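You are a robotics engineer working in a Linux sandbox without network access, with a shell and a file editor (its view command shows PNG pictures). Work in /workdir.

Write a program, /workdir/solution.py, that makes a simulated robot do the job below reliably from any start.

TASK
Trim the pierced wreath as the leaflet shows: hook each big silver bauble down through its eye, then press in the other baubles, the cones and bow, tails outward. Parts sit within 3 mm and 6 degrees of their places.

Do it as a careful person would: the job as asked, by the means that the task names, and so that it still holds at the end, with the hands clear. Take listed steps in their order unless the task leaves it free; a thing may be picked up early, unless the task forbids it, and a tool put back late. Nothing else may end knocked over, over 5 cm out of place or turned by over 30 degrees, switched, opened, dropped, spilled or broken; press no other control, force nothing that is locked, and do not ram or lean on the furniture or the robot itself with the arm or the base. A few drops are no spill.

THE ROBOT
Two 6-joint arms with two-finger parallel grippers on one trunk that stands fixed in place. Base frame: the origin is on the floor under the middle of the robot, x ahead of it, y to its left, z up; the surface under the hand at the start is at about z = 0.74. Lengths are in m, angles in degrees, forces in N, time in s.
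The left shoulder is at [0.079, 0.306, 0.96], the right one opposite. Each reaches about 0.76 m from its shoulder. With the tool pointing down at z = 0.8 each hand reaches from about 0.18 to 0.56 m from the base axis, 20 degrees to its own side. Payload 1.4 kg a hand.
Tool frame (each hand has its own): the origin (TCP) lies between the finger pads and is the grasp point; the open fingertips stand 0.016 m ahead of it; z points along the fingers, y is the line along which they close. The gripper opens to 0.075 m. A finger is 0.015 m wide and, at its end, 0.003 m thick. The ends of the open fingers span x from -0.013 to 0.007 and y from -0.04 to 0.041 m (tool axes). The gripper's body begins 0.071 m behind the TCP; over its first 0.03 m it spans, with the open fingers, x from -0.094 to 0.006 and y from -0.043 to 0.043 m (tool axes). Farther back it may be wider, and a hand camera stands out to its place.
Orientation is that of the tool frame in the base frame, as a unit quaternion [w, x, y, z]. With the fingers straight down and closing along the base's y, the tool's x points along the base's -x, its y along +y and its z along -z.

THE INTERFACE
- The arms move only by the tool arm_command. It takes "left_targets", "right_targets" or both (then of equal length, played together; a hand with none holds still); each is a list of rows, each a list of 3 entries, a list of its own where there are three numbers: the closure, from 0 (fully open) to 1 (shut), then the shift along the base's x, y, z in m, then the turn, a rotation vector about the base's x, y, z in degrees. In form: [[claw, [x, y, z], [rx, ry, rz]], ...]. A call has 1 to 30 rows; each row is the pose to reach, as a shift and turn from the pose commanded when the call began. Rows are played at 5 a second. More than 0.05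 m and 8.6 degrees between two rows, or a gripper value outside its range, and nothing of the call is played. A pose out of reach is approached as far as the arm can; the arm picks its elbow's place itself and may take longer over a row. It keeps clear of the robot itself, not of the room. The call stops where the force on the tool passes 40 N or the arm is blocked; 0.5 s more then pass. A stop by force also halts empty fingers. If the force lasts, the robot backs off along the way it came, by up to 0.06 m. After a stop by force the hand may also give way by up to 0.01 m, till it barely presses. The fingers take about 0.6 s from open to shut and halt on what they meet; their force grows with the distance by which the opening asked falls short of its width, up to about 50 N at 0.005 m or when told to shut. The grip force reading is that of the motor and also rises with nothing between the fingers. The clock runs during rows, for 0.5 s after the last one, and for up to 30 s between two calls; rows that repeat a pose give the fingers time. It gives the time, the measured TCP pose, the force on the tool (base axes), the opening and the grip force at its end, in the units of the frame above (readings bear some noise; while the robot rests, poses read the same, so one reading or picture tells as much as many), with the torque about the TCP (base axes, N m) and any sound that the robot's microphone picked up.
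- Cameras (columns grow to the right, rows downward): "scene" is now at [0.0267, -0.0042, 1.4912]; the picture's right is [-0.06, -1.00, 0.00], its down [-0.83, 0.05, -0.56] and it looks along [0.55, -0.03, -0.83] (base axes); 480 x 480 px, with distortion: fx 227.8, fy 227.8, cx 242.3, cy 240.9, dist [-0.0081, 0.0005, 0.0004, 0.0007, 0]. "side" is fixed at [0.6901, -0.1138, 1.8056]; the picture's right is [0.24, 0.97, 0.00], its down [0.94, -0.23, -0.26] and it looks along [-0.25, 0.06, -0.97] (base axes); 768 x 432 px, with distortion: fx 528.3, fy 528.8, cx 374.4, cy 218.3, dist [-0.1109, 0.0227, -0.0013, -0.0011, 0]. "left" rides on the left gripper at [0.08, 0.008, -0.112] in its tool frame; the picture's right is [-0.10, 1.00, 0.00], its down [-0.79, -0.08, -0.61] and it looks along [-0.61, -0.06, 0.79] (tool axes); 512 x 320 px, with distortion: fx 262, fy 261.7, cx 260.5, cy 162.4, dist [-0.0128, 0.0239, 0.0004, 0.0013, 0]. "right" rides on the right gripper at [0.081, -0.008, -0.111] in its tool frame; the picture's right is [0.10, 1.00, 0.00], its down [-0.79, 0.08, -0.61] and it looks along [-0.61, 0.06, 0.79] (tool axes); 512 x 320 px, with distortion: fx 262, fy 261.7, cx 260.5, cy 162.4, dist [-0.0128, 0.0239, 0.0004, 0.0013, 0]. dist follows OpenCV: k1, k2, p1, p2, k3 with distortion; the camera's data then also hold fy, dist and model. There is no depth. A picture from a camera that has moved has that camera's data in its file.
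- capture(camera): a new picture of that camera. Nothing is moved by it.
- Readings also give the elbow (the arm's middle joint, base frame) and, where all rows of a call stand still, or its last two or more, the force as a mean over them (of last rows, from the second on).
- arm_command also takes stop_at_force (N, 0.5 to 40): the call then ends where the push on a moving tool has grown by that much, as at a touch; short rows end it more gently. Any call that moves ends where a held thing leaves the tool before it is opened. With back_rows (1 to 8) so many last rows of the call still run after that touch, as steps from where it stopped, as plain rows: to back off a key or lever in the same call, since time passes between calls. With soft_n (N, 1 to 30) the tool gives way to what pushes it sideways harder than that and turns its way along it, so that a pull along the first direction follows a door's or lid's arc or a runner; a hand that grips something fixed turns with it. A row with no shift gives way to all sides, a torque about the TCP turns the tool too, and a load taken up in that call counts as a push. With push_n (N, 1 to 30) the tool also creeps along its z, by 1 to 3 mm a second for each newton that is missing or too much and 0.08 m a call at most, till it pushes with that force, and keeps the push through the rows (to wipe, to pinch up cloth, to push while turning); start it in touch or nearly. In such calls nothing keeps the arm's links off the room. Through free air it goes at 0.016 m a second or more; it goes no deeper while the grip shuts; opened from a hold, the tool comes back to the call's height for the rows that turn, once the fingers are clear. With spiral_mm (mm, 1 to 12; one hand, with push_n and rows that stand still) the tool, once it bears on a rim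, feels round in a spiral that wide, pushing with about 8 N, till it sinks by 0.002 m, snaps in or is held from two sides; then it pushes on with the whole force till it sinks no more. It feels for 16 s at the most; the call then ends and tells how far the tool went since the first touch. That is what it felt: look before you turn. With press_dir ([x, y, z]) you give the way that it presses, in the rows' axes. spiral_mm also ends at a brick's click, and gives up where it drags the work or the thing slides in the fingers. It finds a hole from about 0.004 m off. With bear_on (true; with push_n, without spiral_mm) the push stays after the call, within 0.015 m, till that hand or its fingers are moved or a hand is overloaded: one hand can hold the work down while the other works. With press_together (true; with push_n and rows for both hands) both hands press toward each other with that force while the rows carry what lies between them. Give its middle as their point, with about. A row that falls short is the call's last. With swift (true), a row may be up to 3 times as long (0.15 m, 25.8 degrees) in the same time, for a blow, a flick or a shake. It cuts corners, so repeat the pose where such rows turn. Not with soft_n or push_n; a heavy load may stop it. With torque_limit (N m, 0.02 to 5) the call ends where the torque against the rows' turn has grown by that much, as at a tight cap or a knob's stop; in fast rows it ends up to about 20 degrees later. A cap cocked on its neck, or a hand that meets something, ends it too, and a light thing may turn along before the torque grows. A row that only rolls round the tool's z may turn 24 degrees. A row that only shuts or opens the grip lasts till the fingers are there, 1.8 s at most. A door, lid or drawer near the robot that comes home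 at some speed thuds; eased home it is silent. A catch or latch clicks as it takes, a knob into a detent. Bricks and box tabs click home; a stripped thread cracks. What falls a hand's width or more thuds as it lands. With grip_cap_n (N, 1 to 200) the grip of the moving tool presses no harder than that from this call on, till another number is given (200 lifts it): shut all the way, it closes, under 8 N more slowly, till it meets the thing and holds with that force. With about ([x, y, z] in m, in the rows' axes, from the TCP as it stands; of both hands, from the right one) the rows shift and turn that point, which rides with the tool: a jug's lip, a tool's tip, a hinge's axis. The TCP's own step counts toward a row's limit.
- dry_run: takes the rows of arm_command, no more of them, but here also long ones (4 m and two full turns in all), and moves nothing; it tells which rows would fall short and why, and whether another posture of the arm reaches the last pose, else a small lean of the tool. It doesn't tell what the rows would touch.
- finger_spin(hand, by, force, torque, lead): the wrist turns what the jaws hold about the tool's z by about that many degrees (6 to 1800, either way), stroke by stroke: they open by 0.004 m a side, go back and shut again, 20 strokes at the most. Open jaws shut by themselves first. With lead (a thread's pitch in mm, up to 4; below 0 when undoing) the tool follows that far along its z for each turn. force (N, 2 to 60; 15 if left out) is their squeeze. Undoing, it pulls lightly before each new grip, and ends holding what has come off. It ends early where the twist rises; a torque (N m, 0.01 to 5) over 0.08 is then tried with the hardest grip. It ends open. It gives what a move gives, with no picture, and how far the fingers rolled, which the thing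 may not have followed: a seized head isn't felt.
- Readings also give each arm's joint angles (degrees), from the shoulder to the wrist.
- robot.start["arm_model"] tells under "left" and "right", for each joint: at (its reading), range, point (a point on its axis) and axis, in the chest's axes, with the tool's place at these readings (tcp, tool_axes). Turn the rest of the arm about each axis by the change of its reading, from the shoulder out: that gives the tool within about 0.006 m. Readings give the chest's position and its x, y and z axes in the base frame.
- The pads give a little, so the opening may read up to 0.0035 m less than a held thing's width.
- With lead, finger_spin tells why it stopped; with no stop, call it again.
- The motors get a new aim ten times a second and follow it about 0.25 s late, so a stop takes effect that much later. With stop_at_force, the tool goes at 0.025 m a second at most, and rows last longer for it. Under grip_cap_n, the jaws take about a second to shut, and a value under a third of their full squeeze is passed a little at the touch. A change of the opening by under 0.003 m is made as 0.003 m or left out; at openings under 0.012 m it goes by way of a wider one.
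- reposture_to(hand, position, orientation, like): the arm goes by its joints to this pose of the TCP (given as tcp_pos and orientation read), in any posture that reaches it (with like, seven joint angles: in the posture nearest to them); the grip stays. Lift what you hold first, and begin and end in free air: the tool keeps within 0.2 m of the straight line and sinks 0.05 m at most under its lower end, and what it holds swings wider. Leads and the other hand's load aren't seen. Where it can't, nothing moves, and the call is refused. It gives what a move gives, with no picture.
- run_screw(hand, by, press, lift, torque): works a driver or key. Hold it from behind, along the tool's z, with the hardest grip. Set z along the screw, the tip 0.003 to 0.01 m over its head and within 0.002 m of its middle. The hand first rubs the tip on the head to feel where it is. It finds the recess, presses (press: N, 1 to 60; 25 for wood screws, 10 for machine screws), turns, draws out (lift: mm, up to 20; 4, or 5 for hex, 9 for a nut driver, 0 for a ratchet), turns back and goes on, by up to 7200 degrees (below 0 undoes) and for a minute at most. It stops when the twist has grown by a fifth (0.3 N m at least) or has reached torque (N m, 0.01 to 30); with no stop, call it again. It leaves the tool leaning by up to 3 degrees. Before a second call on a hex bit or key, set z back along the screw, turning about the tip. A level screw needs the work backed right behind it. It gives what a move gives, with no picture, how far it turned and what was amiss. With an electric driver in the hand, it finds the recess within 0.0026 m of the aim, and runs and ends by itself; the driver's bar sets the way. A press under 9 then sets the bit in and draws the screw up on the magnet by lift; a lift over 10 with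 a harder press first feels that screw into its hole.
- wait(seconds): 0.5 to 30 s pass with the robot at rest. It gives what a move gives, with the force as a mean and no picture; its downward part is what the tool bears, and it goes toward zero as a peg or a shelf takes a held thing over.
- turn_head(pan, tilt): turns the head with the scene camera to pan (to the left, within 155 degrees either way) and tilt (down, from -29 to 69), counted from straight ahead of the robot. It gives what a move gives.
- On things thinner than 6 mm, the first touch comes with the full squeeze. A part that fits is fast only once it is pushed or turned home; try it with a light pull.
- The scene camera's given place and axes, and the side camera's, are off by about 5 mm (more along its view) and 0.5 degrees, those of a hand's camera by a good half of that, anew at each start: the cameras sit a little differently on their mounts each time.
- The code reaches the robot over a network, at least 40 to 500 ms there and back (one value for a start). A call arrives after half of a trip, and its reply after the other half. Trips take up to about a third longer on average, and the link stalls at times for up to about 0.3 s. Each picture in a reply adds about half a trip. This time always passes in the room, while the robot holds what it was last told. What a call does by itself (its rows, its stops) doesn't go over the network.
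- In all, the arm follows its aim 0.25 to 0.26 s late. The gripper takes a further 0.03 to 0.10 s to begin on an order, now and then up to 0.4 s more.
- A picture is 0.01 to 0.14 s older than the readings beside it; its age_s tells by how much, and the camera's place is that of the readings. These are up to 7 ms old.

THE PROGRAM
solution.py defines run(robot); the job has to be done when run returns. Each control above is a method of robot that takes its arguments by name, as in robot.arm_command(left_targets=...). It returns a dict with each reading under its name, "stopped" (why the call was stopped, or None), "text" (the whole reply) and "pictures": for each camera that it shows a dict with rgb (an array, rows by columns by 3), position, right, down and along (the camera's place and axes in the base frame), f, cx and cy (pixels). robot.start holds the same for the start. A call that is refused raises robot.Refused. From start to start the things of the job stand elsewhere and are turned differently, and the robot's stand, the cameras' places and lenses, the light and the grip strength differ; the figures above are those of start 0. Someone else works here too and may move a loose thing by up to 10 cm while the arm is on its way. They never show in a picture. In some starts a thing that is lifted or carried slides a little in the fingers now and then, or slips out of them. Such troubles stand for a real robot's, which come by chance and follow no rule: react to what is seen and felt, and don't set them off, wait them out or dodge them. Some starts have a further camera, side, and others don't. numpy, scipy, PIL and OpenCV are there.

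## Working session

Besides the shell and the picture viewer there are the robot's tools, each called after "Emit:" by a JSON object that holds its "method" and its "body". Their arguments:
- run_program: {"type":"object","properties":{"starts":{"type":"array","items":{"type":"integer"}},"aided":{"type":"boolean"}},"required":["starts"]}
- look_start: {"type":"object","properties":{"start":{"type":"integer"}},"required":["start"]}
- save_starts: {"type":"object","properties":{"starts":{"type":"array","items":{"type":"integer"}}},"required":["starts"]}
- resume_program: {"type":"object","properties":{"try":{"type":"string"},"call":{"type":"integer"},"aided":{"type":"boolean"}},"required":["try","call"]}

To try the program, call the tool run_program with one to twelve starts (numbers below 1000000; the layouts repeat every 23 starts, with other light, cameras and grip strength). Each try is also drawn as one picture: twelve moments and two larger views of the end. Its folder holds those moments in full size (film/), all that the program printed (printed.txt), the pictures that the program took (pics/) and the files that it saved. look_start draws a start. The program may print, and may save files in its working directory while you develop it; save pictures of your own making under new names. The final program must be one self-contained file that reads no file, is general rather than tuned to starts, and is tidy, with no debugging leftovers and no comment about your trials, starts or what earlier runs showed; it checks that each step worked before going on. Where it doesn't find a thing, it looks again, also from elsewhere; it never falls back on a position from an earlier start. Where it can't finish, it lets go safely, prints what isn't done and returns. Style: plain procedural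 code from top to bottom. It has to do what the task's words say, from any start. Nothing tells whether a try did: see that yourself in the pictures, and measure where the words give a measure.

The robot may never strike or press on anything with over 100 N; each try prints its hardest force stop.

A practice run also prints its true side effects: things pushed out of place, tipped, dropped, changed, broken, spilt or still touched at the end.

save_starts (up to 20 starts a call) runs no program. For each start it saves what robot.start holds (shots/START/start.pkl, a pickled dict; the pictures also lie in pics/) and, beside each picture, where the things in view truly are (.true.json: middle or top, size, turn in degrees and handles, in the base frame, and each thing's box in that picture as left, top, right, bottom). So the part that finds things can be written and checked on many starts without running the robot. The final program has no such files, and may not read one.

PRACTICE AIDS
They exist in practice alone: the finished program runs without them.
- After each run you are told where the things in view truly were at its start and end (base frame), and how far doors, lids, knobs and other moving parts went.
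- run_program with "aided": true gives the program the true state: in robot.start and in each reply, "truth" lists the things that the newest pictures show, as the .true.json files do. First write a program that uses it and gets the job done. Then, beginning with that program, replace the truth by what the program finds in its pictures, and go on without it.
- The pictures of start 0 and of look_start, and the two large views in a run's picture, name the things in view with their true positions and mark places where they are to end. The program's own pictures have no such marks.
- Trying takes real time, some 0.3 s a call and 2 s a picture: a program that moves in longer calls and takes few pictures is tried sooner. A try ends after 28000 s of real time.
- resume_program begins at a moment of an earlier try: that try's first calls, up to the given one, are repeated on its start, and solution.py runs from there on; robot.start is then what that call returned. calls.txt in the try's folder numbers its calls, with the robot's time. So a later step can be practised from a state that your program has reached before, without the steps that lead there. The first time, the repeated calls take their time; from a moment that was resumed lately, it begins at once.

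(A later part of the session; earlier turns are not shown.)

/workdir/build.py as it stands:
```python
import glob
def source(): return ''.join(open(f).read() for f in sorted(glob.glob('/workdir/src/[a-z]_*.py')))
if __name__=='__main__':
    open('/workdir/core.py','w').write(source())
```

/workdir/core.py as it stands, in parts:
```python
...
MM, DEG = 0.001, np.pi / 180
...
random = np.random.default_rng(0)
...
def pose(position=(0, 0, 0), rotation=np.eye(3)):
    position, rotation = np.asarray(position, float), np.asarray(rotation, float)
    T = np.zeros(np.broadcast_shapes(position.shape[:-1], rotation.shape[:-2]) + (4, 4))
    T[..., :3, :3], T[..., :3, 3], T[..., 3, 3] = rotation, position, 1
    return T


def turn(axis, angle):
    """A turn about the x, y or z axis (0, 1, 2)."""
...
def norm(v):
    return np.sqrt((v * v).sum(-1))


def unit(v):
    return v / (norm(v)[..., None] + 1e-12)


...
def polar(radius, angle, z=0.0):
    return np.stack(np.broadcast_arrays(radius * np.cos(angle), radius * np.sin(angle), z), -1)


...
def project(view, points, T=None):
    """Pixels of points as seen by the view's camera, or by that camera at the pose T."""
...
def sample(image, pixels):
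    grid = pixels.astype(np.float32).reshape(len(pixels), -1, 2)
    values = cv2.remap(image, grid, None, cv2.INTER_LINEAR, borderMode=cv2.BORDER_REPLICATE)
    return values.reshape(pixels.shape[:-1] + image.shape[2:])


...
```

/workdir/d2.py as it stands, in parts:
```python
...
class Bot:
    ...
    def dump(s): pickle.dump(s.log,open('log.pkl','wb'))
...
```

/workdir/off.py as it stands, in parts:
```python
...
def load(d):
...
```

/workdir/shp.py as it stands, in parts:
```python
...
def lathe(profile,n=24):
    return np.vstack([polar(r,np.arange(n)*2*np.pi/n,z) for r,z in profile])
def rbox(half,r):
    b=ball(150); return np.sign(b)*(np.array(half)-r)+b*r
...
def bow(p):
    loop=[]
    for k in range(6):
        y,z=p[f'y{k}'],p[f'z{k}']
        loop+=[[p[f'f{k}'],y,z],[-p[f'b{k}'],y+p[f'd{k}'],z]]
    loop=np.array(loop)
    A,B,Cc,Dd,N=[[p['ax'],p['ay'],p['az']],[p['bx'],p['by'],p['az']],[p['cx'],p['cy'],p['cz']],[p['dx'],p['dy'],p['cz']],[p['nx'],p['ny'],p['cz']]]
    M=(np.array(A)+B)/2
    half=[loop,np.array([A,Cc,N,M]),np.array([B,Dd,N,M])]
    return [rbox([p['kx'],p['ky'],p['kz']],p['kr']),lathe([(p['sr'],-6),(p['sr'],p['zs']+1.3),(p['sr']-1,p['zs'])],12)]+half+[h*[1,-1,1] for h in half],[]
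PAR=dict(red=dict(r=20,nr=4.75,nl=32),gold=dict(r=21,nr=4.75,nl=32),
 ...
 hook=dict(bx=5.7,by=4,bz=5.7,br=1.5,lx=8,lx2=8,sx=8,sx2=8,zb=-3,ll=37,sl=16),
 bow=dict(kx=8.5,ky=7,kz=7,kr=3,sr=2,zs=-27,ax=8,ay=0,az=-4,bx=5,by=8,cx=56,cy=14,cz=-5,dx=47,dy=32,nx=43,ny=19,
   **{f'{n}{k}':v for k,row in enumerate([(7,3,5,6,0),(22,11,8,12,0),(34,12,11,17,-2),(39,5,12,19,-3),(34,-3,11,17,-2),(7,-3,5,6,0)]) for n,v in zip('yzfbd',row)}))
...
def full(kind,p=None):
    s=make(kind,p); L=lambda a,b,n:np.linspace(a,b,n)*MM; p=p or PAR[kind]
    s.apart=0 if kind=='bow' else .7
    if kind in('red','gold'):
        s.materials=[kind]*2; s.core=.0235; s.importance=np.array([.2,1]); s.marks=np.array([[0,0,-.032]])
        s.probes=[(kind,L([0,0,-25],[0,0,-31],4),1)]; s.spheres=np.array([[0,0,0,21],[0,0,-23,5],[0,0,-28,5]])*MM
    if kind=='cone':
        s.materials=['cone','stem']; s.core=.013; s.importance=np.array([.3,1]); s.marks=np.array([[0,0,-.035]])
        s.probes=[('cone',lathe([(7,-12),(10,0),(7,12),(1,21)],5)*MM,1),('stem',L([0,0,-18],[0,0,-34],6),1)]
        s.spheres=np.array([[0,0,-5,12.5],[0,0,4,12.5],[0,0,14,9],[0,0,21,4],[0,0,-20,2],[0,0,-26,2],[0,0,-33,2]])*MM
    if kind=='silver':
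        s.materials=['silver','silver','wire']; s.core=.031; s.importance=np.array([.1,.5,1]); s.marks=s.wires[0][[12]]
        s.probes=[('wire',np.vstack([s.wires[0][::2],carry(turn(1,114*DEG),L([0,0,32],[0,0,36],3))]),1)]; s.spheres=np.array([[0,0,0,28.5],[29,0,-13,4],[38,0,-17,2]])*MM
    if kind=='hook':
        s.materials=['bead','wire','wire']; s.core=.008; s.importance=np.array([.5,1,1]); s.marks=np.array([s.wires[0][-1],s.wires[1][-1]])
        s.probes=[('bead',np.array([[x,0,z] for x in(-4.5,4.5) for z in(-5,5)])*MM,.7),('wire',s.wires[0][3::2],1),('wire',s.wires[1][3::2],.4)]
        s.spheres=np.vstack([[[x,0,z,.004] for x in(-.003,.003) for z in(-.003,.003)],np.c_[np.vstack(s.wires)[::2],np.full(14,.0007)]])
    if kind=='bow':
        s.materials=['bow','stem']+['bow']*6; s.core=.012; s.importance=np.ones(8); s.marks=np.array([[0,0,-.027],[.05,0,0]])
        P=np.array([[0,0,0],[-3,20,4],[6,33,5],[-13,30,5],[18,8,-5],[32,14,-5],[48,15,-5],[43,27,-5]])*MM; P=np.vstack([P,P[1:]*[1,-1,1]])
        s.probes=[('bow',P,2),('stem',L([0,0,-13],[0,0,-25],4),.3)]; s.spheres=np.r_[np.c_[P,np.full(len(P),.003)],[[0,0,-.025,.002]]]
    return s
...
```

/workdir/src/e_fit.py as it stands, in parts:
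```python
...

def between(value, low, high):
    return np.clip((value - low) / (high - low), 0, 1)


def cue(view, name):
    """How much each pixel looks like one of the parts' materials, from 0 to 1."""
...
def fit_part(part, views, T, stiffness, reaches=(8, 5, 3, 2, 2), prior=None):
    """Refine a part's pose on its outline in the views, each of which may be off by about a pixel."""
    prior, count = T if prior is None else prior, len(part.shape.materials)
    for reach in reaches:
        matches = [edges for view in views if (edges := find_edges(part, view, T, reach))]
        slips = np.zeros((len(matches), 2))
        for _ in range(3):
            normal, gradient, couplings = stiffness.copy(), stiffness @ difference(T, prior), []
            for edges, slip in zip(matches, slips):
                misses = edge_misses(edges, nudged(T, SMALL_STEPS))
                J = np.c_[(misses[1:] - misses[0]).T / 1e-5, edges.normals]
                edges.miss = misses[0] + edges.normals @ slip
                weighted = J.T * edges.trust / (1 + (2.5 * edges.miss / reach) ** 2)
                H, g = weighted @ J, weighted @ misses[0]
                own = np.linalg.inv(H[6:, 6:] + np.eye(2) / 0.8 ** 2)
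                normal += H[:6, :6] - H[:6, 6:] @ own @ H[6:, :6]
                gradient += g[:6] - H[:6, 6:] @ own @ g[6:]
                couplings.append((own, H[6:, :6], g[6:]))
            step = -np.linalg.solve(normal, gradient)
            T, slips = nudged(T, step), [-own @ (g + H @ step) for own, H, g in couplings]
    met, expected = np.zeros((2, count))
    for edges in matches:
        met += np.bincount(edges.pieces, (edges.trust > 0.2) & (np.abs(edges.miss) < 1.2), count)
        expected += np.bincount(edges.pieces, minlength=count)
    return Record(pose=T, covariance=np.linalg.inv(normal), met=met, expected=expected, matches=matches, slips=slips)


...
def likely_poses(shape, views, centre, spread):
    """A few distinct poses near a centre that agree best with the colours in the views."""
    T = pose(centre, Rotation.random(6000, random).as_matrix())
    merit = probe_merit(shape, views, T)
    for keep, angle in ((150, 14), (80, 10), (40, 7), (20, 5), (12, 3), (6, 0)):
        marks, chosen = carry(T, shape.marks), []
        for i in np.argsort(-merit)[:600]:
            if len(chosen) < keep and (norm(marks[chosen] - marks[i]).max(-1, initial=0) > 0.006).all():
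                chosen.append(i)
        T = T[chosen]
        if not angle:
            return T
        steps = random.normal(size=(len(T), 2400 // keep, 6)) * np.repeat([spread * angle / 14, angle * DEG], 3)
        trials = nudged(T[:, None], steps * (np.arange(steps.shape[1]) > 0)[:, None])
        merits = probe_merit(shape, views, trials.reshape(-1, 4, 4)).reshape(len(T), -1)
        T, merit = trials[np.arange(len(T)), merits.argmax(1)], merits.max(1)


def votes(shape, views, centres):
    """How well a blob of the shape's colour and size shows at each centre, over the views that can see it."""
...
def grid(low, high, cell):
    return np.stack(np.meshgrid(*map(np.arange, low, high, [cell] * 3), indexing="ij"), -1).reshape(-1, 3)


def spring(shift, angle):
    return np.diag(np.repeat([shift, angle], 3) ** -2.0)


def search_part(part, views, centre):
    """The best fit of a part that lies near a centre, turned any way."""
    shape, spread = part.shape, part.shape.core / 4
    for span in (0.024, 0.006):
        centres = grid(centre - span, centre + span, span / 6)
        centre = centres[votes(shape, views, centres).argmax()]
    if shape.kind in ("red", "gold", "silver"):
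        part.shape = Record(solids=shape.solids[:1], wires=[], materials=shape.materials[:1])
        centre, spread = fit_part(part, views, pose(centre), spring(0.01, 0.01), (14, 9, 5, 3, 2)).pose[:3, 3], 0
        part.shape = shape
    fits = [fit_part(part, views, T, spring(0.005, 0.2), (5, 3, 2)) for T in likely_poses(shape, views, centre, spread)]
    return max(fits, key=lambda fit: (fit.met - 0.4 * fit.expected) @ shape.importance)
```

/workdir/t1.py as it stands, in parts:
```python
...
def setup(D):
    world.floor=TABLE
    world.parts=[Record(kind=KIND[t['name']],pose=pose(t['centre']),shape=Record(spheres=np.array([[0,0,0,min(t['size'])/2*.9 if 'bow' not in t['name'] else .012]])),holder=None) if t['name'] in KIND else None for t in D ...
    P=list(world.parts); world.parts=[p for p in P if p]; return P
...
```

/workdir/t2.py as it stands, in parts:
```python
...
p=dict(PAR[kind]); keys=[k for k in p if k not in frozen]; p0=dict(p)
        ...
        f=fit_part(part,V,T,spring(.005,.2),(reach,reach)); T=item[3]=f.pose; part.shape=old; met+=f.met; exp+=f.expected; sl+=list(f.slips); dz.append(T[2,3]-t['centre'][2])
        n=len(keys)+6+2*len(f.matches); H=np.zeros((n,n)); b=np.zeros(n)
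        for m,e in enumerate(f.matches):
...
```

View /workdir/v/b.png

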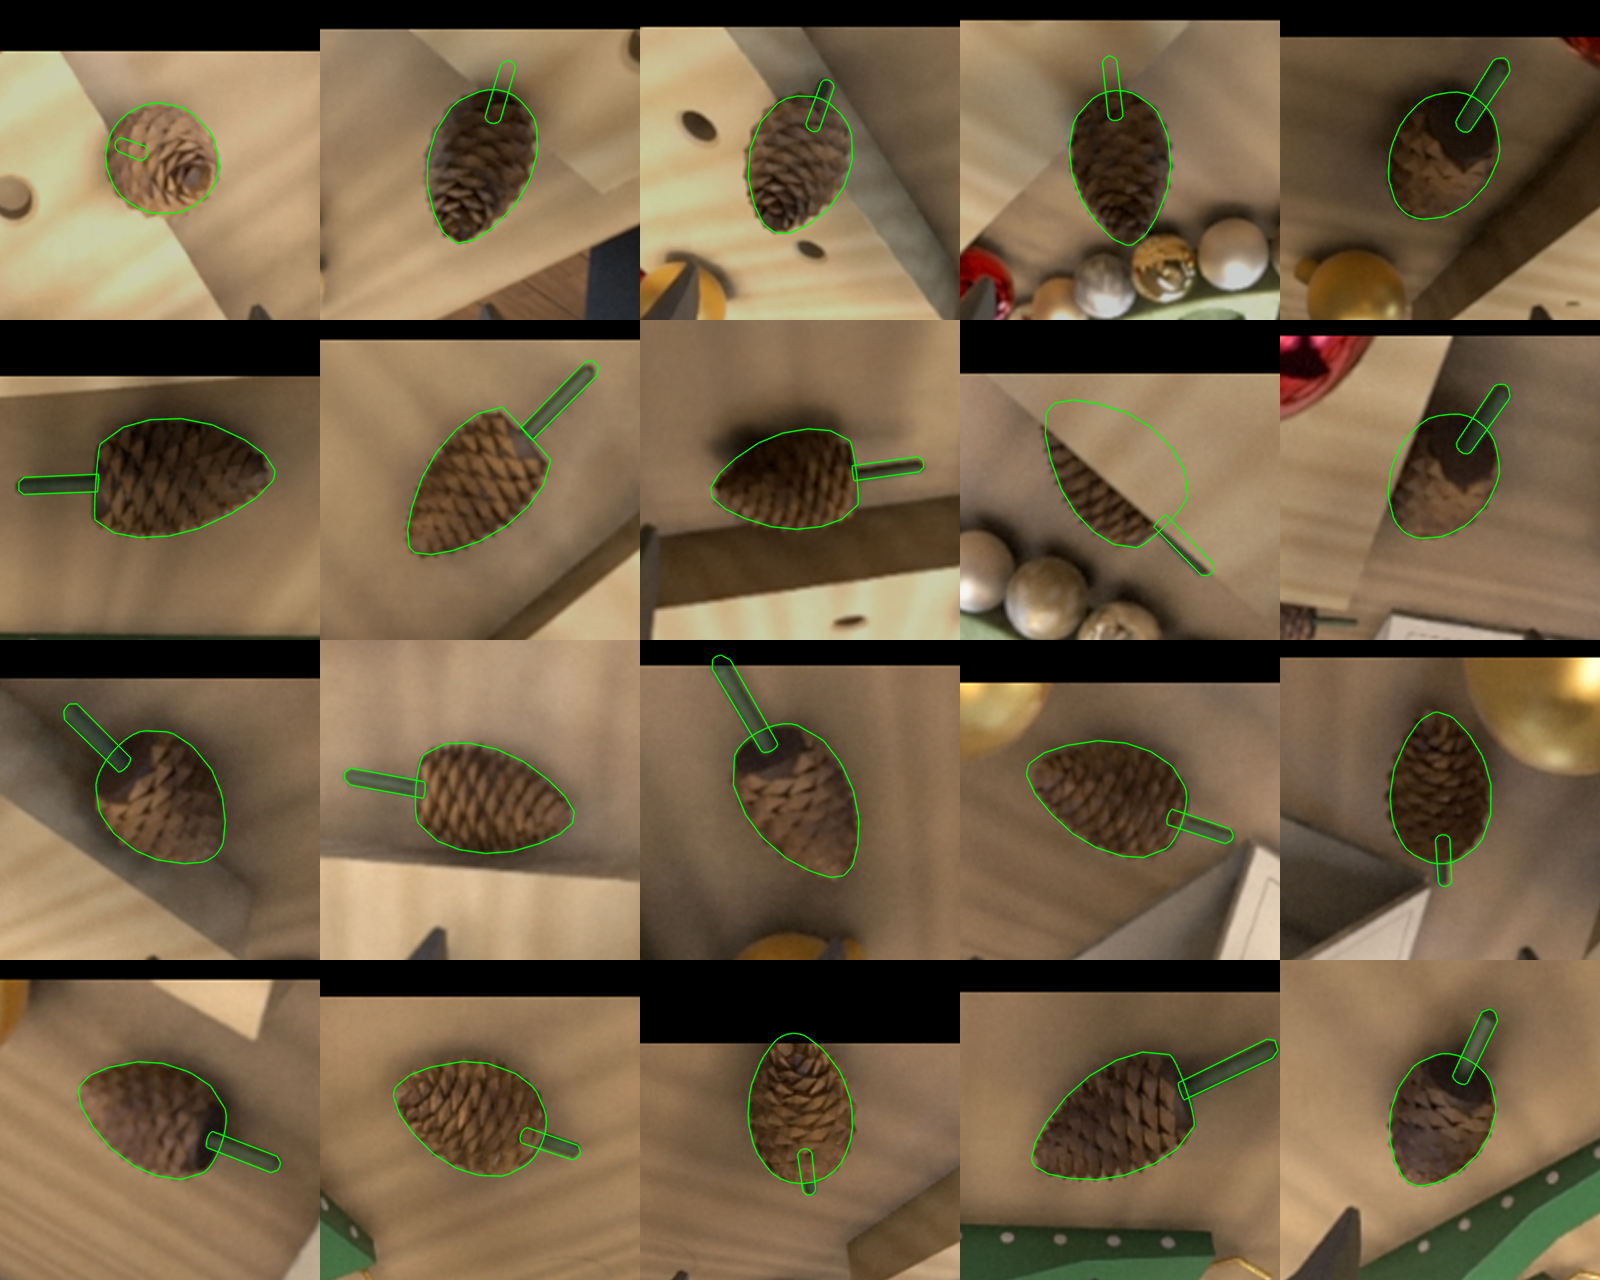

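```bash
cd /workdir && python3 - <<'EOF'
s=open('src/e_fit.py').read()
s=s.replace("slips = np.zeros((len(matches), 2))","slips = np.zeros((len(matches), 3))")
s=s.replace("J = np.c_[(misses[1:] - misses[0]).T / 1e-5, edges.normals]","J = np.c_[(misses[1:] - misses[0]).T / 1e-5, edges.normals, edges.pieces < len(part.shape.solids)]")
s=s.replace("misses[0] + edges.normals @ slip","misses[0] + J[:, 6:] @ slip")
s=s.replace("np.eye(2) / 0.8 ** 2","np.diag([0.7, 0.7, 0.4]) ** 2 * 0 + np.diag(VIEW_NOISE ** -2)").replace("np.diag([0.7, 0.7, 0.4]) ** 2 * 0 + ","")
s=s.replace("def between(","VIEW_NOISE = np.array([0.7, 0.7, 0.4])\n\n\ndef between(")
s=s.replace("each of which may be off by about a pixel","in each of which it may be shifted or swollen a little")
open('src/e_fit.py','w').write(s)
EOF
python3 build.py; python3 t1.py bow; python3 t2.py bow kz >/dev/null;  python3 t2.py bow kz | tail -4; cp v/a.png v/b.png;  python3 t1.py silver
```

```text
1 14 bow tilt 0/48.7 [10.4  12.94  7.41] [ 2  0  5  0  0 18 13  0] [ 33  34  34   9   8 217  53  66] 0.5s
2 14 bow tilt 26/26.2 [-5.42  7.79 17.86] [13 34 74 57 29 72 44  1] [ 69  59 252  87  83 251  55  43] 0.5s
5 14 bow tilt 0/46.6 [11.92 18.24  2.95] [ 5  0  7  0  0 11  1  8] [ 21   4  14  17   0 219 116 101] 0.5s
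7 14 bow tilt 0/31.2 [13.01 18.96 12.36] [ 0  0 24  0  6 18  2 40] [ 43  34 166  24  23 213  71 120] 0.5s
9 14 bow tilt 0/40.9 [  5.93 -19.01  10.91] [10  0 10  2  8  5  0  0] [ 56  39 176  86  71 104  38   4] 0.5s
10 14 bow tilt 0/61.4 [19.28  9.8   5.28] [ 7  0  7  0  0 15  0  5] [ 61  63  13   2   0 223  58  83] 0.5s
12 14 bow tilt 0/71.4 [12.92 16.48 -1.56] [ 1  0  0  0  0 32  2 19] [ 28   2   0   1   0 223  85  96] 0.5s
20 18 bow tilt 26/26.7 [-2.38 12.4  17.12] [19 24 52 67 41 63 61 43] [ 63  76 246 103  77 203  98  95] 0.5s
6 [0.32 0.39 0.39 0.55 0.59 0.25 0.33 0.27] slip 0.26 res 0.39 dz 8.501499310767768
7 [0.31 0.39 0.39 0.56 0.6  0.25 0.32 0.28] slip 0.27 res 0.38 dz 8.605480142106215
{'kx': 5.14, 'ky': 5.0, 'kz': 7, 'kr': -2.16, 'sr': 2.1, 'zs': -31.28, 'ax': 2.68, 'ay': -0.49, 'az': -5.28, 'bx': 7.41, 'by': 11.56, 'cx': 53.21, 'cy': 13.94, 'cz': -9.37, 'dx': 45.97, 'dy': 34.57, 'nx': 42.26, 'ny': 22.65, 'y0': 3.68, 'z0': 0.97, 'f0': 8.75, 'b0': 5.56, 'd0': 3.62, 'y1': 22.32, 'z1': 11.54, 'f1': 11.19, 'b1': 12.11, 'd1': 0.45, 'y2': 30.15, 'z2': 11.51, 'f2': 12.54, 'b2': 17.63, 'd2': 5.81, 'y3': 35.18, 'z3': 5.33, 'f3': 15.41, 'b3': 18.71, 'd3': 3.87, 'y4': 32.59, 'z4': -4.01, 'f4': 9.26, 'b4': 16.8, 'd4': 0.98, 'y5': 10.39, 'z5': -3.93, 'f5': 1.48, 'b5': 11.01, 'd5': 7.86}
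sd {'kx': 0.27, 'ky': 0.16, 'kr': 0.14, 'sr': 0.07, 'zs': 0.29, 'ax': 2.37, 'ay': 0.69, 'az': 0.28, 'bx': 1.74, 'by': 1.04, 'cx': 0.32, 'cy': 0.11, 'cz': 0.34, 'dx': 0.36, 'dy': 0.25, 'nx': 0.3, 'ny': 0.28, 'y0': 0.9, 'z0': 0.3, 'f0': 0.7, 'b0': 0.64, 'd0': 1.16, 'y1': 0.48, 'z1': 0.19, 'f1': 0.42, 'b1': 0.5, 'd1': 0.75, 'y2': 0.33, 'z2': 0.18, 'f2': 0.37, 'b2': 0.34, 'd2': 0.37, 'y3': 0.19, 'z3': 0.24, 'f3': 0.38, 'b3': 0.27, 'd3': 0.24, 'y4': 0.26, 'z4': 0.19, 'f4': 0.55, 'b4': 0.25, 'd4': 0.34, 'y5': 1.42, 'z5': 0.22, 'f5': 2.1, 'b5': 0.34, 'd5': 1.48}
1 0 silver tilt 114/111.9 [18.29 -3.78 12.81] [89 11 42] [262  40  59] 0.4s
1 1 silver tilt 114/128.1 [11.25  1.84 17.59] [83 31 37] [303  65  55] 0.4s
1 2 silver tilt 114/119.4 [ 5.02 -8.61  3.2 ] [251  43  21] [297  62  41] 0.4s
2 0 silver tilt 114/125.4 [ 5.17 -3.33 13.23] [114  32  48] [307  61  79] 0.4s
2 1 silver tilt 114/144.4 [ 2.21  1.79 15.05] [90 20  8] [312  29  11] 0.4s
2 2 silver tilt 114/84.8 [11.64  6.61 12.11] [83 30 44] [303  60  78] 0.4s
5 0 silver tilt 114/132.7 [7.08 0.53 6.94] [120  27  12] [290  44  20] 0.4s
5 1 silver tilt 114/99.6 [ 9.19 18.1  11.09] [88 10 37] [275  37  56] 0.4s
5 2 silver tilt 114/104.1 [ 9.09 13.65  4.48] [80  0 10] [274   3  16] 0.4s
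7 0 silver tilt 114/115.8 [17.97 -0.33 11.33] [90 23 45] [275  59  81] 0.4s
7 1 silver tilt 114/137.6 [ 1.34  3.13 15.65] [81 18 20] [312  38  26] 0.4s
7 2 silver tilt 114/123.9 [ 5.62 -1.28 11.4 ] [89 34 49] [307  57  57] 0.4s
9 0 silver tilt 114/114.1 [ 2.03 -4.86  4.15] [238  29  48] [265  40  61] 0.4s
9 1 silver tilt 114/112.9 [15.15 11.09  6.3 ] [101  21  20] [287  45  39] 0.4s
9 2 silver tilt 114/100.6 [ 8.02  6.36 18.8 ] [93 14 35] [273  44  60] 0.4s
10 0 silver tilt 114/129.9 [14.57 -0.49 21.49] [90 21 36] [293  48  60] 0.4s
10 1 silver tilt 114/138.1 [12.45  5.63 18.22] [93 16 32] [285  34  55] 0.4s
10 2 silver tilt 114/105.9 [14.65  4.59  7.03] [80 34 40] [287  67  73] 0.4s
12 0 silver tilt 114/128.8 [11.26  0.92 19.42] [119  19  43] [276  48  64] 0.4s
12 1 silver tilt 114/114.3 [ 1.95 -3.57  4.44] [257  37  35] [284  51  42] 0.4s
12 2 silver tilt 114/129.2 [11.49 12.02 16.39] [94 24 23] [292  46  32] 0.4s
20 5 silver tilt 114/122.2 [14.98  4.   20.54] [93 18 40] [261  38  60] 0.4s
20 6 silver tilt 114/114.4 [ 6.53 -3.3   4.45] [283  28  68] [303  40  78] 0.4s
20 7 silver tilt 114/81.5 [12.24 11.14 -4.87] [108  27  43] [298  49  84] 0.4s
```

View /workdir/v/b.png

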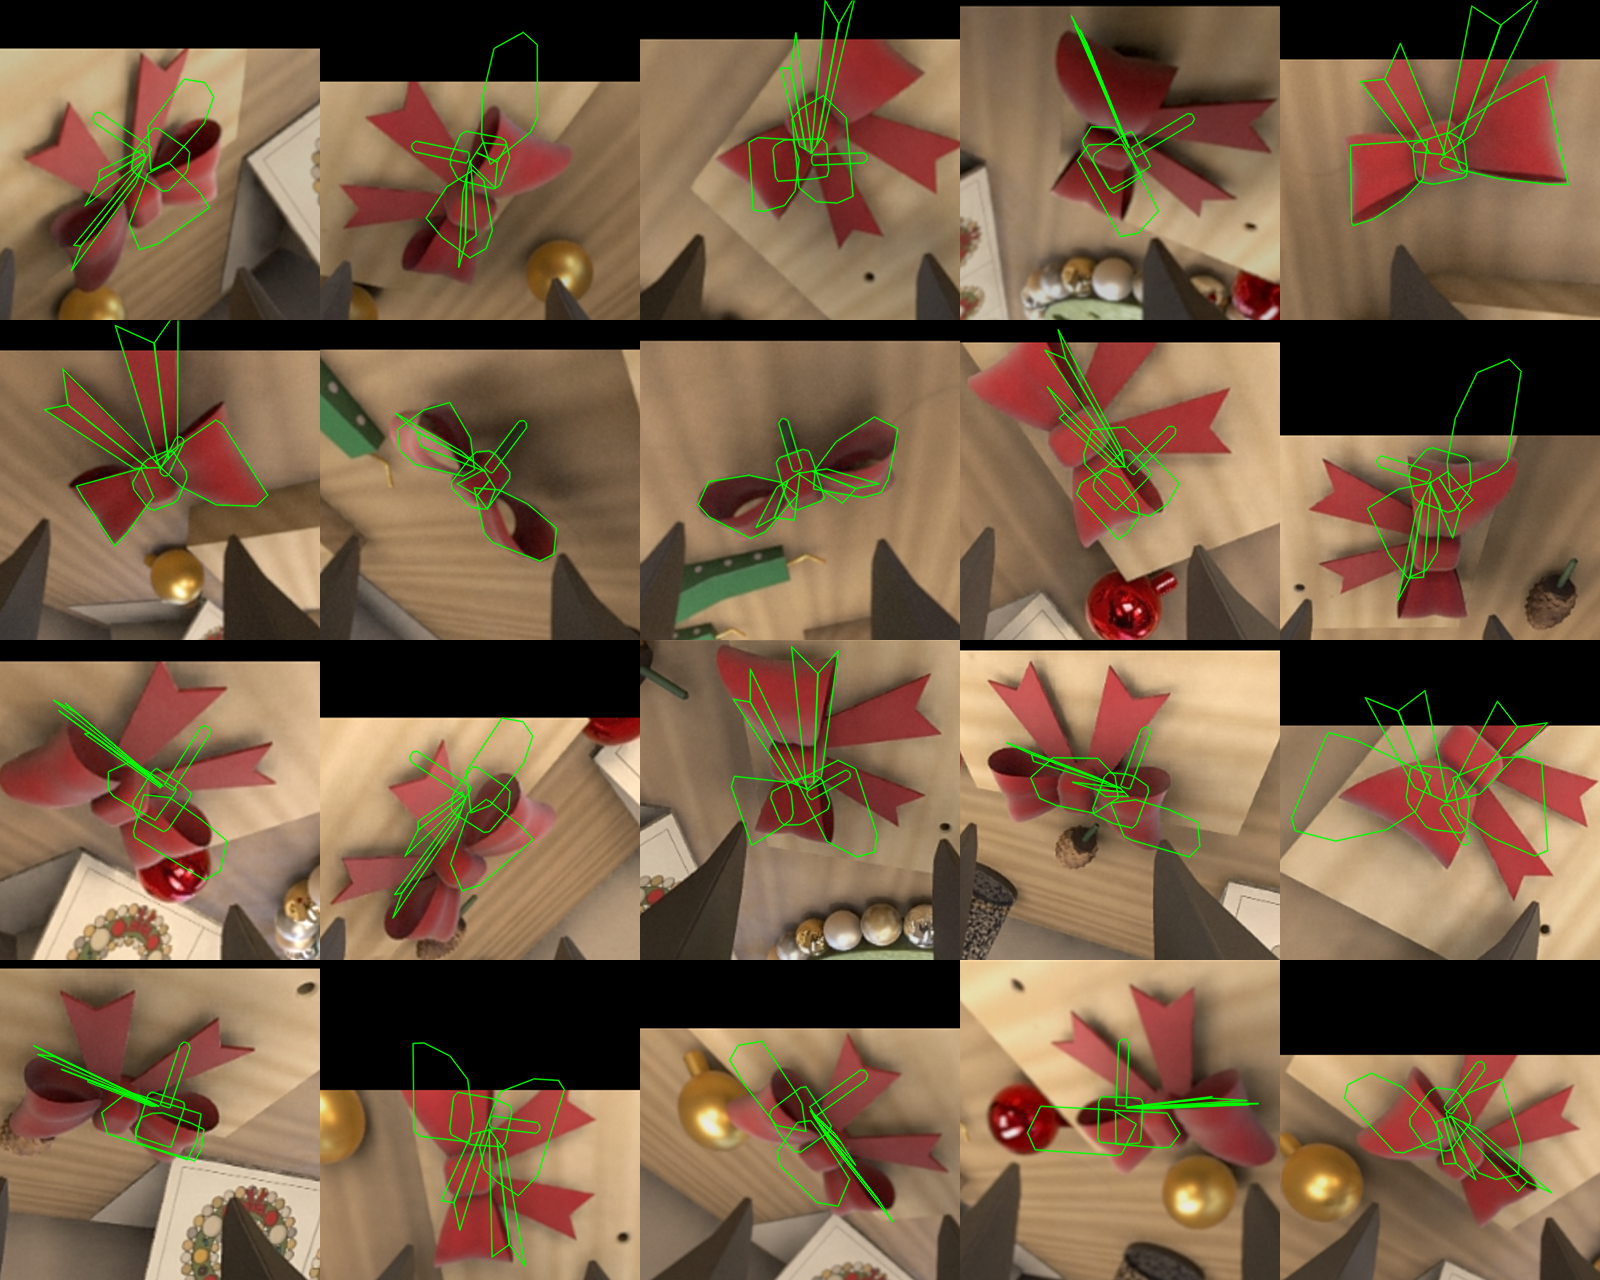

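View /workdir/v/a.png

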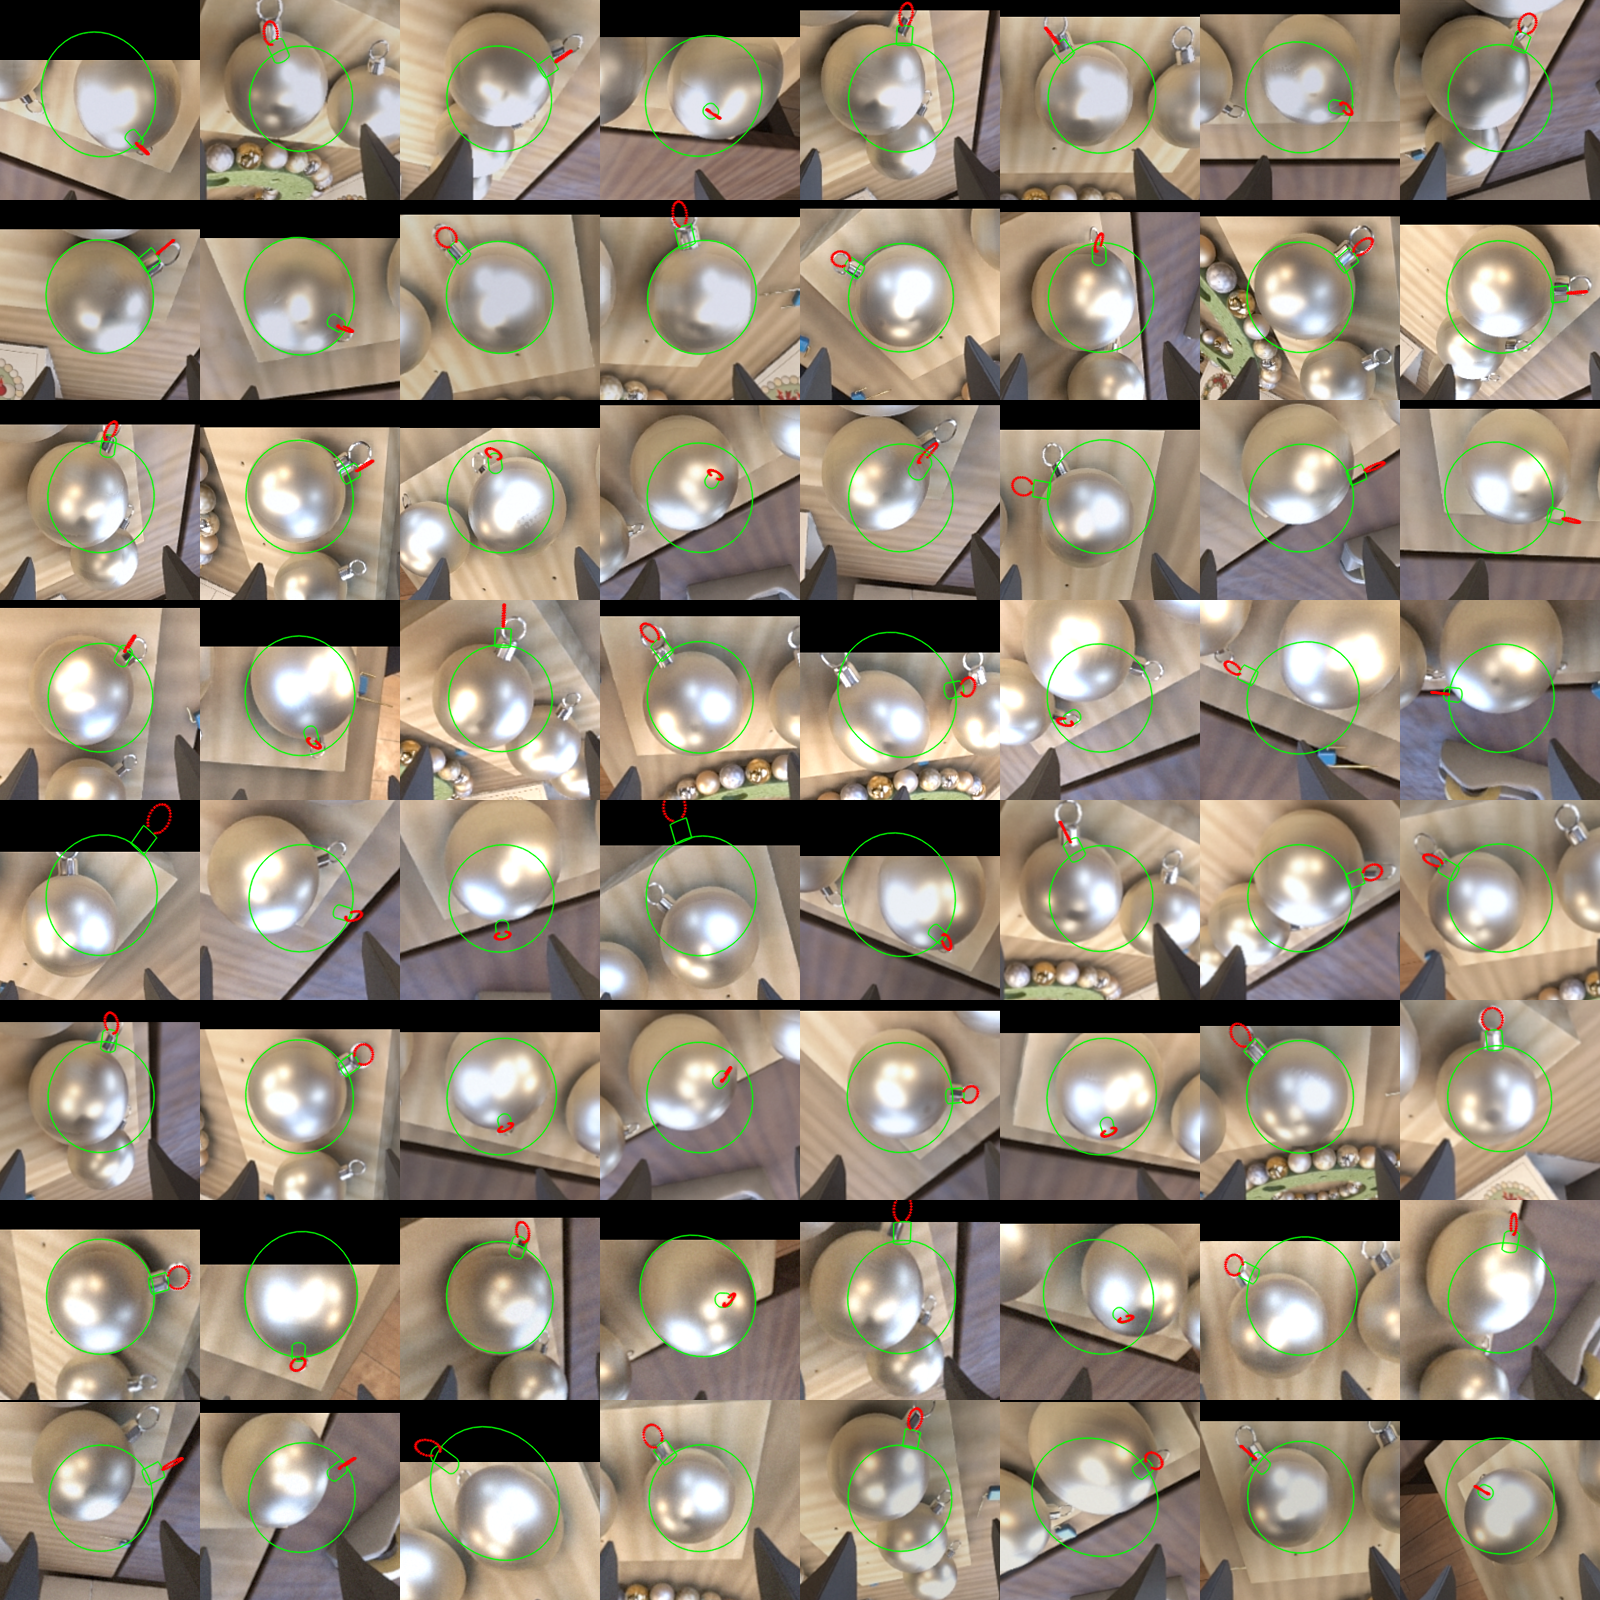

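```bash
cd /workdir && rm v/par_bow.json && python3 - <<'EOF'
s=open('src/e_fit.py').read()
a=s.index('def search_part'); 
s=s[:a]+'''def rim_votes(shape, views, centres):
    """How well the rim of a ball shows around each of a set of centres that lie close together."""
    middle, total = centres.mean(0), np.zeros(len(centres))
    for view in views:
        sight = middle - view.pose[:3, 3]
        across = unit(np.cross(sight, view.pose[:3, 0]))
        rim = polar(shape.radius, np.arange(36) * 10 * DEG) @ [across, np.cross(unit(sight), across), 0 * across]
        rim = project(view, middle + rim / np.sqrt(1 - (shape.radius / norm(sight)) ** 2)) - project(view, middle[None])
        pixels = project(view, centres)[:, None] + rim * (norm(sight) / norm(centres - view.pose[:3, 3]))[:, None, None]
        image = np.log(view.rgb) / 0.1 if shape.kind == "silver" else cue(view, shape.kind)[..., None] * 3
        image = cv2.GaussianBlur(image, (0, 0), 1.0)
        step = (sample(image, pixels - 1.5 * unit(rim)) - sample(image, pixels + 1.5 * unit(rim))).reshape(len(pixels), 36, -1)
        total += (np.minimum(norm(step), 1) * sample(view.free, pixels)).mean(1)
    return total


def search_part(part, views, centre):
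    """The best fit of a part that lies near a centre, turned any way."""
    shape, spread = part.shape, part.shape.core / 4
    centres = grid(centre - 0.024, centre + 0.024, 0.004)
    centre = centres[votes(shape, views, centres).argmax()]
    if shape.radius:
        for span in (0.021, 0.004):
            centres = grid(centre - span, centre + span, max(span / 9, MM))
            centre, spread = centres[rim_votes(shape, views, centres).argmax()], 0
    fits = [fit_part(part, views, T, spring(0.005, 0.2), (5, 3, 2)) for T in likely_poses(shape, views, centre, spread)]
    return max(fits, key=lambda fit: (fit.met - 0.4 * fit.expected) @ shape.importance)
'''
s=s.replace("T = pose(centre, Rotation.random(6000, random).as_matrix())","T = pose(centre + random.normal(size=(12000, 3)) * spread / 2, Rotation.random(12000, random).as_matrix())")
open('src/e_fit.py','w').write(s)
s=open('shp.py').read()
s=s.replace("s.apart=0 if kind=='bow' else .7","s.apart=.7; s.radius=p.get('r',0)*MM")
s=s.replace("s.core=.012; s.importance=np.ones(8)","s.core=.032; s.importance=np.ones(8)")
s=s.replace("        s.probes=[('bow',P,2),('stem',L([0,0,-13],[0,0,-25],4),.3)]; s.spheres=np.r_[np.c_[P,np.full(len(P),.003)],[[0,0,-.025,.002]]]","        P=P-[.008,0,0]; s.probes=[('bow',P,2),('stem',L([-8,0,-13],[-8,0,-25],4),.3)]; s.spheres=np.r_[np.c_[P,np.full(len(P),.002)],[[-.008,0,-.025,.002]]]")
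s=s.replace("    return [rbox([p['kx'],p['ky'],p['kz']],p['kr']),lathe([(p['sr'],-6),(p['sr'],p['zs']+1.3),(p['sr']-1,p['zs'])],12)]+half+[h*[1,-1,1] for h in half],[]","    return [x-[8,0,0] for x in [rbox([p['kx'],p['ky'],p['kz']],p['kr'])+[p['ko'],0,0],lathe([(p['sr'],-6),(p['sr'],p['zs']+1.3),(p['sr']-1,p['zs'])],12)]+half+[h*[1,-1,1] for h in half]],[]")
s=s.replace("bow=dict(kx=8.5,ky=7,kz=7,kr=3,sr=2,zs=-27,ax=8,ay=0,az=-4,bx=5,by=8,cx=56,cy=14,cz=-5,","bow=dict(ko=0,kx=8.5,ky=7,kz=7,kr=3,sr=2,zs=-29,ax=8,ay=0,az=-5,bx=5,by=8,cx=56,cy=14,cz=-7,")
open('shp.py','w').write(s)
EOF
python3 build.py; python3 t1.py bow; cp v/a.png v/b.png;  python3 t1.py silver; python3 t2.py silver | tail -3
```

```text
1 14 bow tilt 0/129.9 [8.26 2.7  0.53] [ 0  0 26  0  1 48  0  0] [ 62  81 217  20  57 158   6   8] 0.5s
2 14 bow tilt 26/34.6 [-1.96 -0.9  12.88] [28 31 71 29 19 65 18  0] [ 73  76 255  78  76 238  45  43] 0.5s
5 14 bow tilt 0/4.8 [ 7.27 -3.58  6.84] [15  0 92 89 31 55 79 36] [ 51   0 239 152 130 249 161 180] 0.5s
7 14 bow tilt 0/176.4 [10.89 -0.05  0.82] [  5   0  20 115  74   1 114  79] [ 41  46 177 174 149 105 168 151] 0.6s
9 14 bow tilt 0/177.4 [11.59  0.49 -0.13] [  7   0  22 118  96  10 111  76] [ 42  51 121 176 139 110 148 112] 0.5s
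10 14 bow tilt 0/68.7 [ 24.36 -13.28 -11.89] [0 0 3 3 5 4 1 0] [ 0  0  7 32 54  5 60 51] 0.5s
12 14 bow tilt 0/65.1 [15.64  7.12 -5.39] [ 2  0  0  0  0 31  1 17] [ 10   0   0   0   0 207  90  62] 0.5s
20 18 bow tilt 26/22.8 [ 0.65  6.53 12.3 ] [15 40 74 50 18 52 64 34] [ 64  75 244 108  85 198 104  98] 0.5s
1 0 silver tilt 114/115.3 [ 5.81 -7.88  3.99] [234  24  46] [262  34  53] 0.4s
1 1 silver tilt 114/113.4 [ 5.9  -7.49  3.23] [254  43  31] [297  64  47] 0.4s
1 2 silver tilt 114/114.0 [ 5.28 -8.78  2.99] [231  54  56] [294  63  67] 0.4s
2 0 silver tilt 114/114.1 [ 4.74 -8.04  4.15] [260  38  68] [293  66  85] 0.4s
2 1 silver tilt 114/114.6 [ 3.87 -8.47  4.73] [284  41  38] [307  55  49] 0.4s
2 2 silver tilt 114/122.8 [ 3.17 -7.72  4.97] [231  23  27] [300  40  29] 0.4s
5 0 silver tilt 114/113.4 [ 3.8  -9.23  3.87] [254  44  72] [277  62  84] 0.4s
5 1 silver tilt 114/116.3 [ 3.08 -9.96  4.01] [210  31  24] [257  42  39] 0.4s
5 2 silver tilt 114/70.3 [ 2.31 -9.28 -8.65] [107  18  30] [273  43  68] 0.4s
7 0 silver tilt 114/114.1 [ 3.73 -6.93  4.56] [257  38  62] [280  51  76] 0.4s
7 1 silver tilt 114/114.6 [ 3.5  -6.43  4.17] [266  29  36] [287  44  44] 0.4s
7 2 silver tilt 114/114.3 [ 3.85 -7.39  3.59] [193  46  41] [286  56  54] 0.4s
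9 0 silver tilt 114/114.2 [ 2.02 -4.86  4.15] [240  29  50] [267  40  61] 0.4s
9 1 silver tilt 114/114.6 [ 2.74 -5.07  4.38] [268  19  23] [301  28  28] 0.4s
9 2 silver tilt 114/113.2 [ 2.38 -5.2   3.65] [265  27  49] [301  44  63] 0.4s
10 0 silver tilt 114/114.1 [ 5.68 -9.02  4.11] [246  28  38] [288  43  54] 0.4s
10 1 silver tilt 114/114.6 [ 5.72 -9.36  4.14] [269  41  47] [294  57  60] 0.4s
10 2 silver tilt 114/113.8 [ 5.93 -9.34  4.23] [262  34  57] [303  59  77] 0.4s
12 0 silver tilt 114/113.1 [ 2.27 -4.04  4.25] [277  30  24] [306  44  41] 0.4s
12 1 silver tilt 114/114.8 [ 1.97 -3.56  4.4 ] [257  39  28] [284  51  42] 0.4s
12 2 silver tilt 114/117.5 [ 1.74 -3.4   4.41] [275  35  26] [307  50  40] 0.4s
20 5 silver tilt 114/8.5 [ 1.32 11.93  5.5 ] [122   7  27] [311  19  52] 0.4s
20 6 silver tilt 114/114.4 [ 6.53 -3.3   4.42] [280  28  67] [303  40  78] 0.4s
20 7 silver tilt 114/114.6 [ 6.39 -3.19  4.53] [262  31  53] [299  37  63] 0.3s
7 [0.84 0.84 0.87] slip 0.4 res 0.23 dz 4.243626908373654
{'r': 28.45, 'cr': 4.74, 'cl': 34.92, 'rr': 5.44, 'rc': 40.83}
sd {'r': 0.01, 'cr': 0.03, 'cl': 0.04, 'rr': 0.02, 'rc': 0.04}
```

```bash
cd /workdir && python3 - <<'EOF'
from t1 import *
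F=pickle.load(open('v/fit_bow.pkl','rb'))
for (s,i) in F:
    D=load(f'runs/015_start{s}'); t=D['truth'][i]
    if t['tilt']==0: F[s,i]=pose(t['centre'])@turn(2,t['yaw']*DEG-np.pi/2)@pose([-.011,0,.0075])
    P=setup(D); p=P[i]; p.shape=full('bow'); V=[v for v,k in zip(D['close'],D['idx']) if k==i]
    f=fit_part(p,V,F[s,i],spring(.005,.05 if t['tilt']==0 else .3),(12,9,7,5,5,4)); F[s,i]=f.pose; print(s,f.met.sum()/f.expected.sum(),np.arccos(f.pose[2,2])/DEG,f.pose[2,3])
pickle.dump(F,open('v/fit_bow.pkl','wb'))
EOF
sed -i 's/n=len(keys)+6+2\*len/n=len(keys)+6+2*len/' t2.py; python3 t2.py bow kz,kr,ko,az >/dev/null;  python3 t2.py bow kz,kr,az | tail -4
```

```text
1 0.38879736408566723 3.833861504775837 0.7786589026534979
2 0.37843784378437845 22.444236591102463 0.767521075708819
5 0.3630077787381158 5.048646310032541 0.7766555323035212
7 0.3695473251028807 4.046145127021526 0.7786242080357741
9 0.3171768707482993 4.646031987959425 0.7783310607393955
10 0.3883817427385892 4.376074786196131 0.776252748802839
12 0.39066551426101986 3.909383875821776 0.7770296260529787
20 0.4191555097837281 23.825601426237295 0.7674247009667012
6 [0.79 0.7  0.74 0.92 0.89 0.68 0.91 0.91] slip 0.39 res 0.37 dz 9.496097330894237
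7 [0.77 0.69 0.73 0.91 0.91 0.67 0.92 0.91] slip 0.4 res 0.32 dz 9.324714144013646
{'ko': 0.24, 'kx': 9.88, 'ky': 7.02, 'kz': 7, 'kr': 3, 'sr': 2.13, 'zs': -31.66, 'ax': 4.1, 'ay': 0.23, 'az': -5, 'bx': 9.56, 'by': 14.75, 'cx': 52.05, 'cy': 14.01, 'cz': -5.8, 'dx': 43.95, 'dy': 34.2, 'nx': 40.78, 'ny': 21.99, 'y0': 8.59, 'z0': 6.61, 'f0': 1.0, 'b0': 11.23, 'd0': 5.82, 'y1': 25.66, 'z1': 11.13, 'f1': 12.65, 'b1': 16.3, 'd1': 0.2, 'y2': 35.09, 'z2': 9.14, 'f2': 14.5, 'b2': 20.86, 'd2': 0.23, 'y3': 36.25, 'z3': 0.16, 'f3': 14.96, 'b3': 21.32, 'd3': 1.31, 'y4': 31.85, 'z4': -6.83, 'f4': 13.21, 'b4': 18.27, 'd4': -0.13, 'y5': 5.54, 'z5': -2.31, 'f5': 8.56, 'b5': 8.24, 'd5': 0.22}
sd {'ko': 0.25, 'kx': 0.07, 'ky': 0.1, 'sr': 0.07, 'zs': 0.3, 'ax': 2.48, 'ay': 0.7, 'bx': 2.18, 'by': 1.28, 'cx': 0.25, 'cy': 0.04, 'cz': 0.14, 'dx': 0.25, 'dy': 0.08, 'nx': 0.24, 'ny': 0.08, 'y0': 0.56, 'z0': 0.31, 'f0': 0.67, 'b0': 0.37, 'd0': 0.56, 'y1': 0.43, 'z1': 0.14, 'f1': 0.29, 'b1': 0.3, 'd1': 0.51, 'y2': 0.13, 'z2': 0.11, 'f2': 0.26, 'b2': 0.26, 'd2': 0.16, 'y3': 0.1, 'z3': 0.17, 'f3': 0.26, 'b3': 0.26, 'd3': 0.13, 'y4': 0.14, 'z4': 0.13, 'f4': 0.26, 'b4': 0.29, 'd4': 0.22, 'y5': 1.33, 'z5': 0.17, 'f5': 0.43, 'b5': 0.4, 'd5': 1.4}
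```

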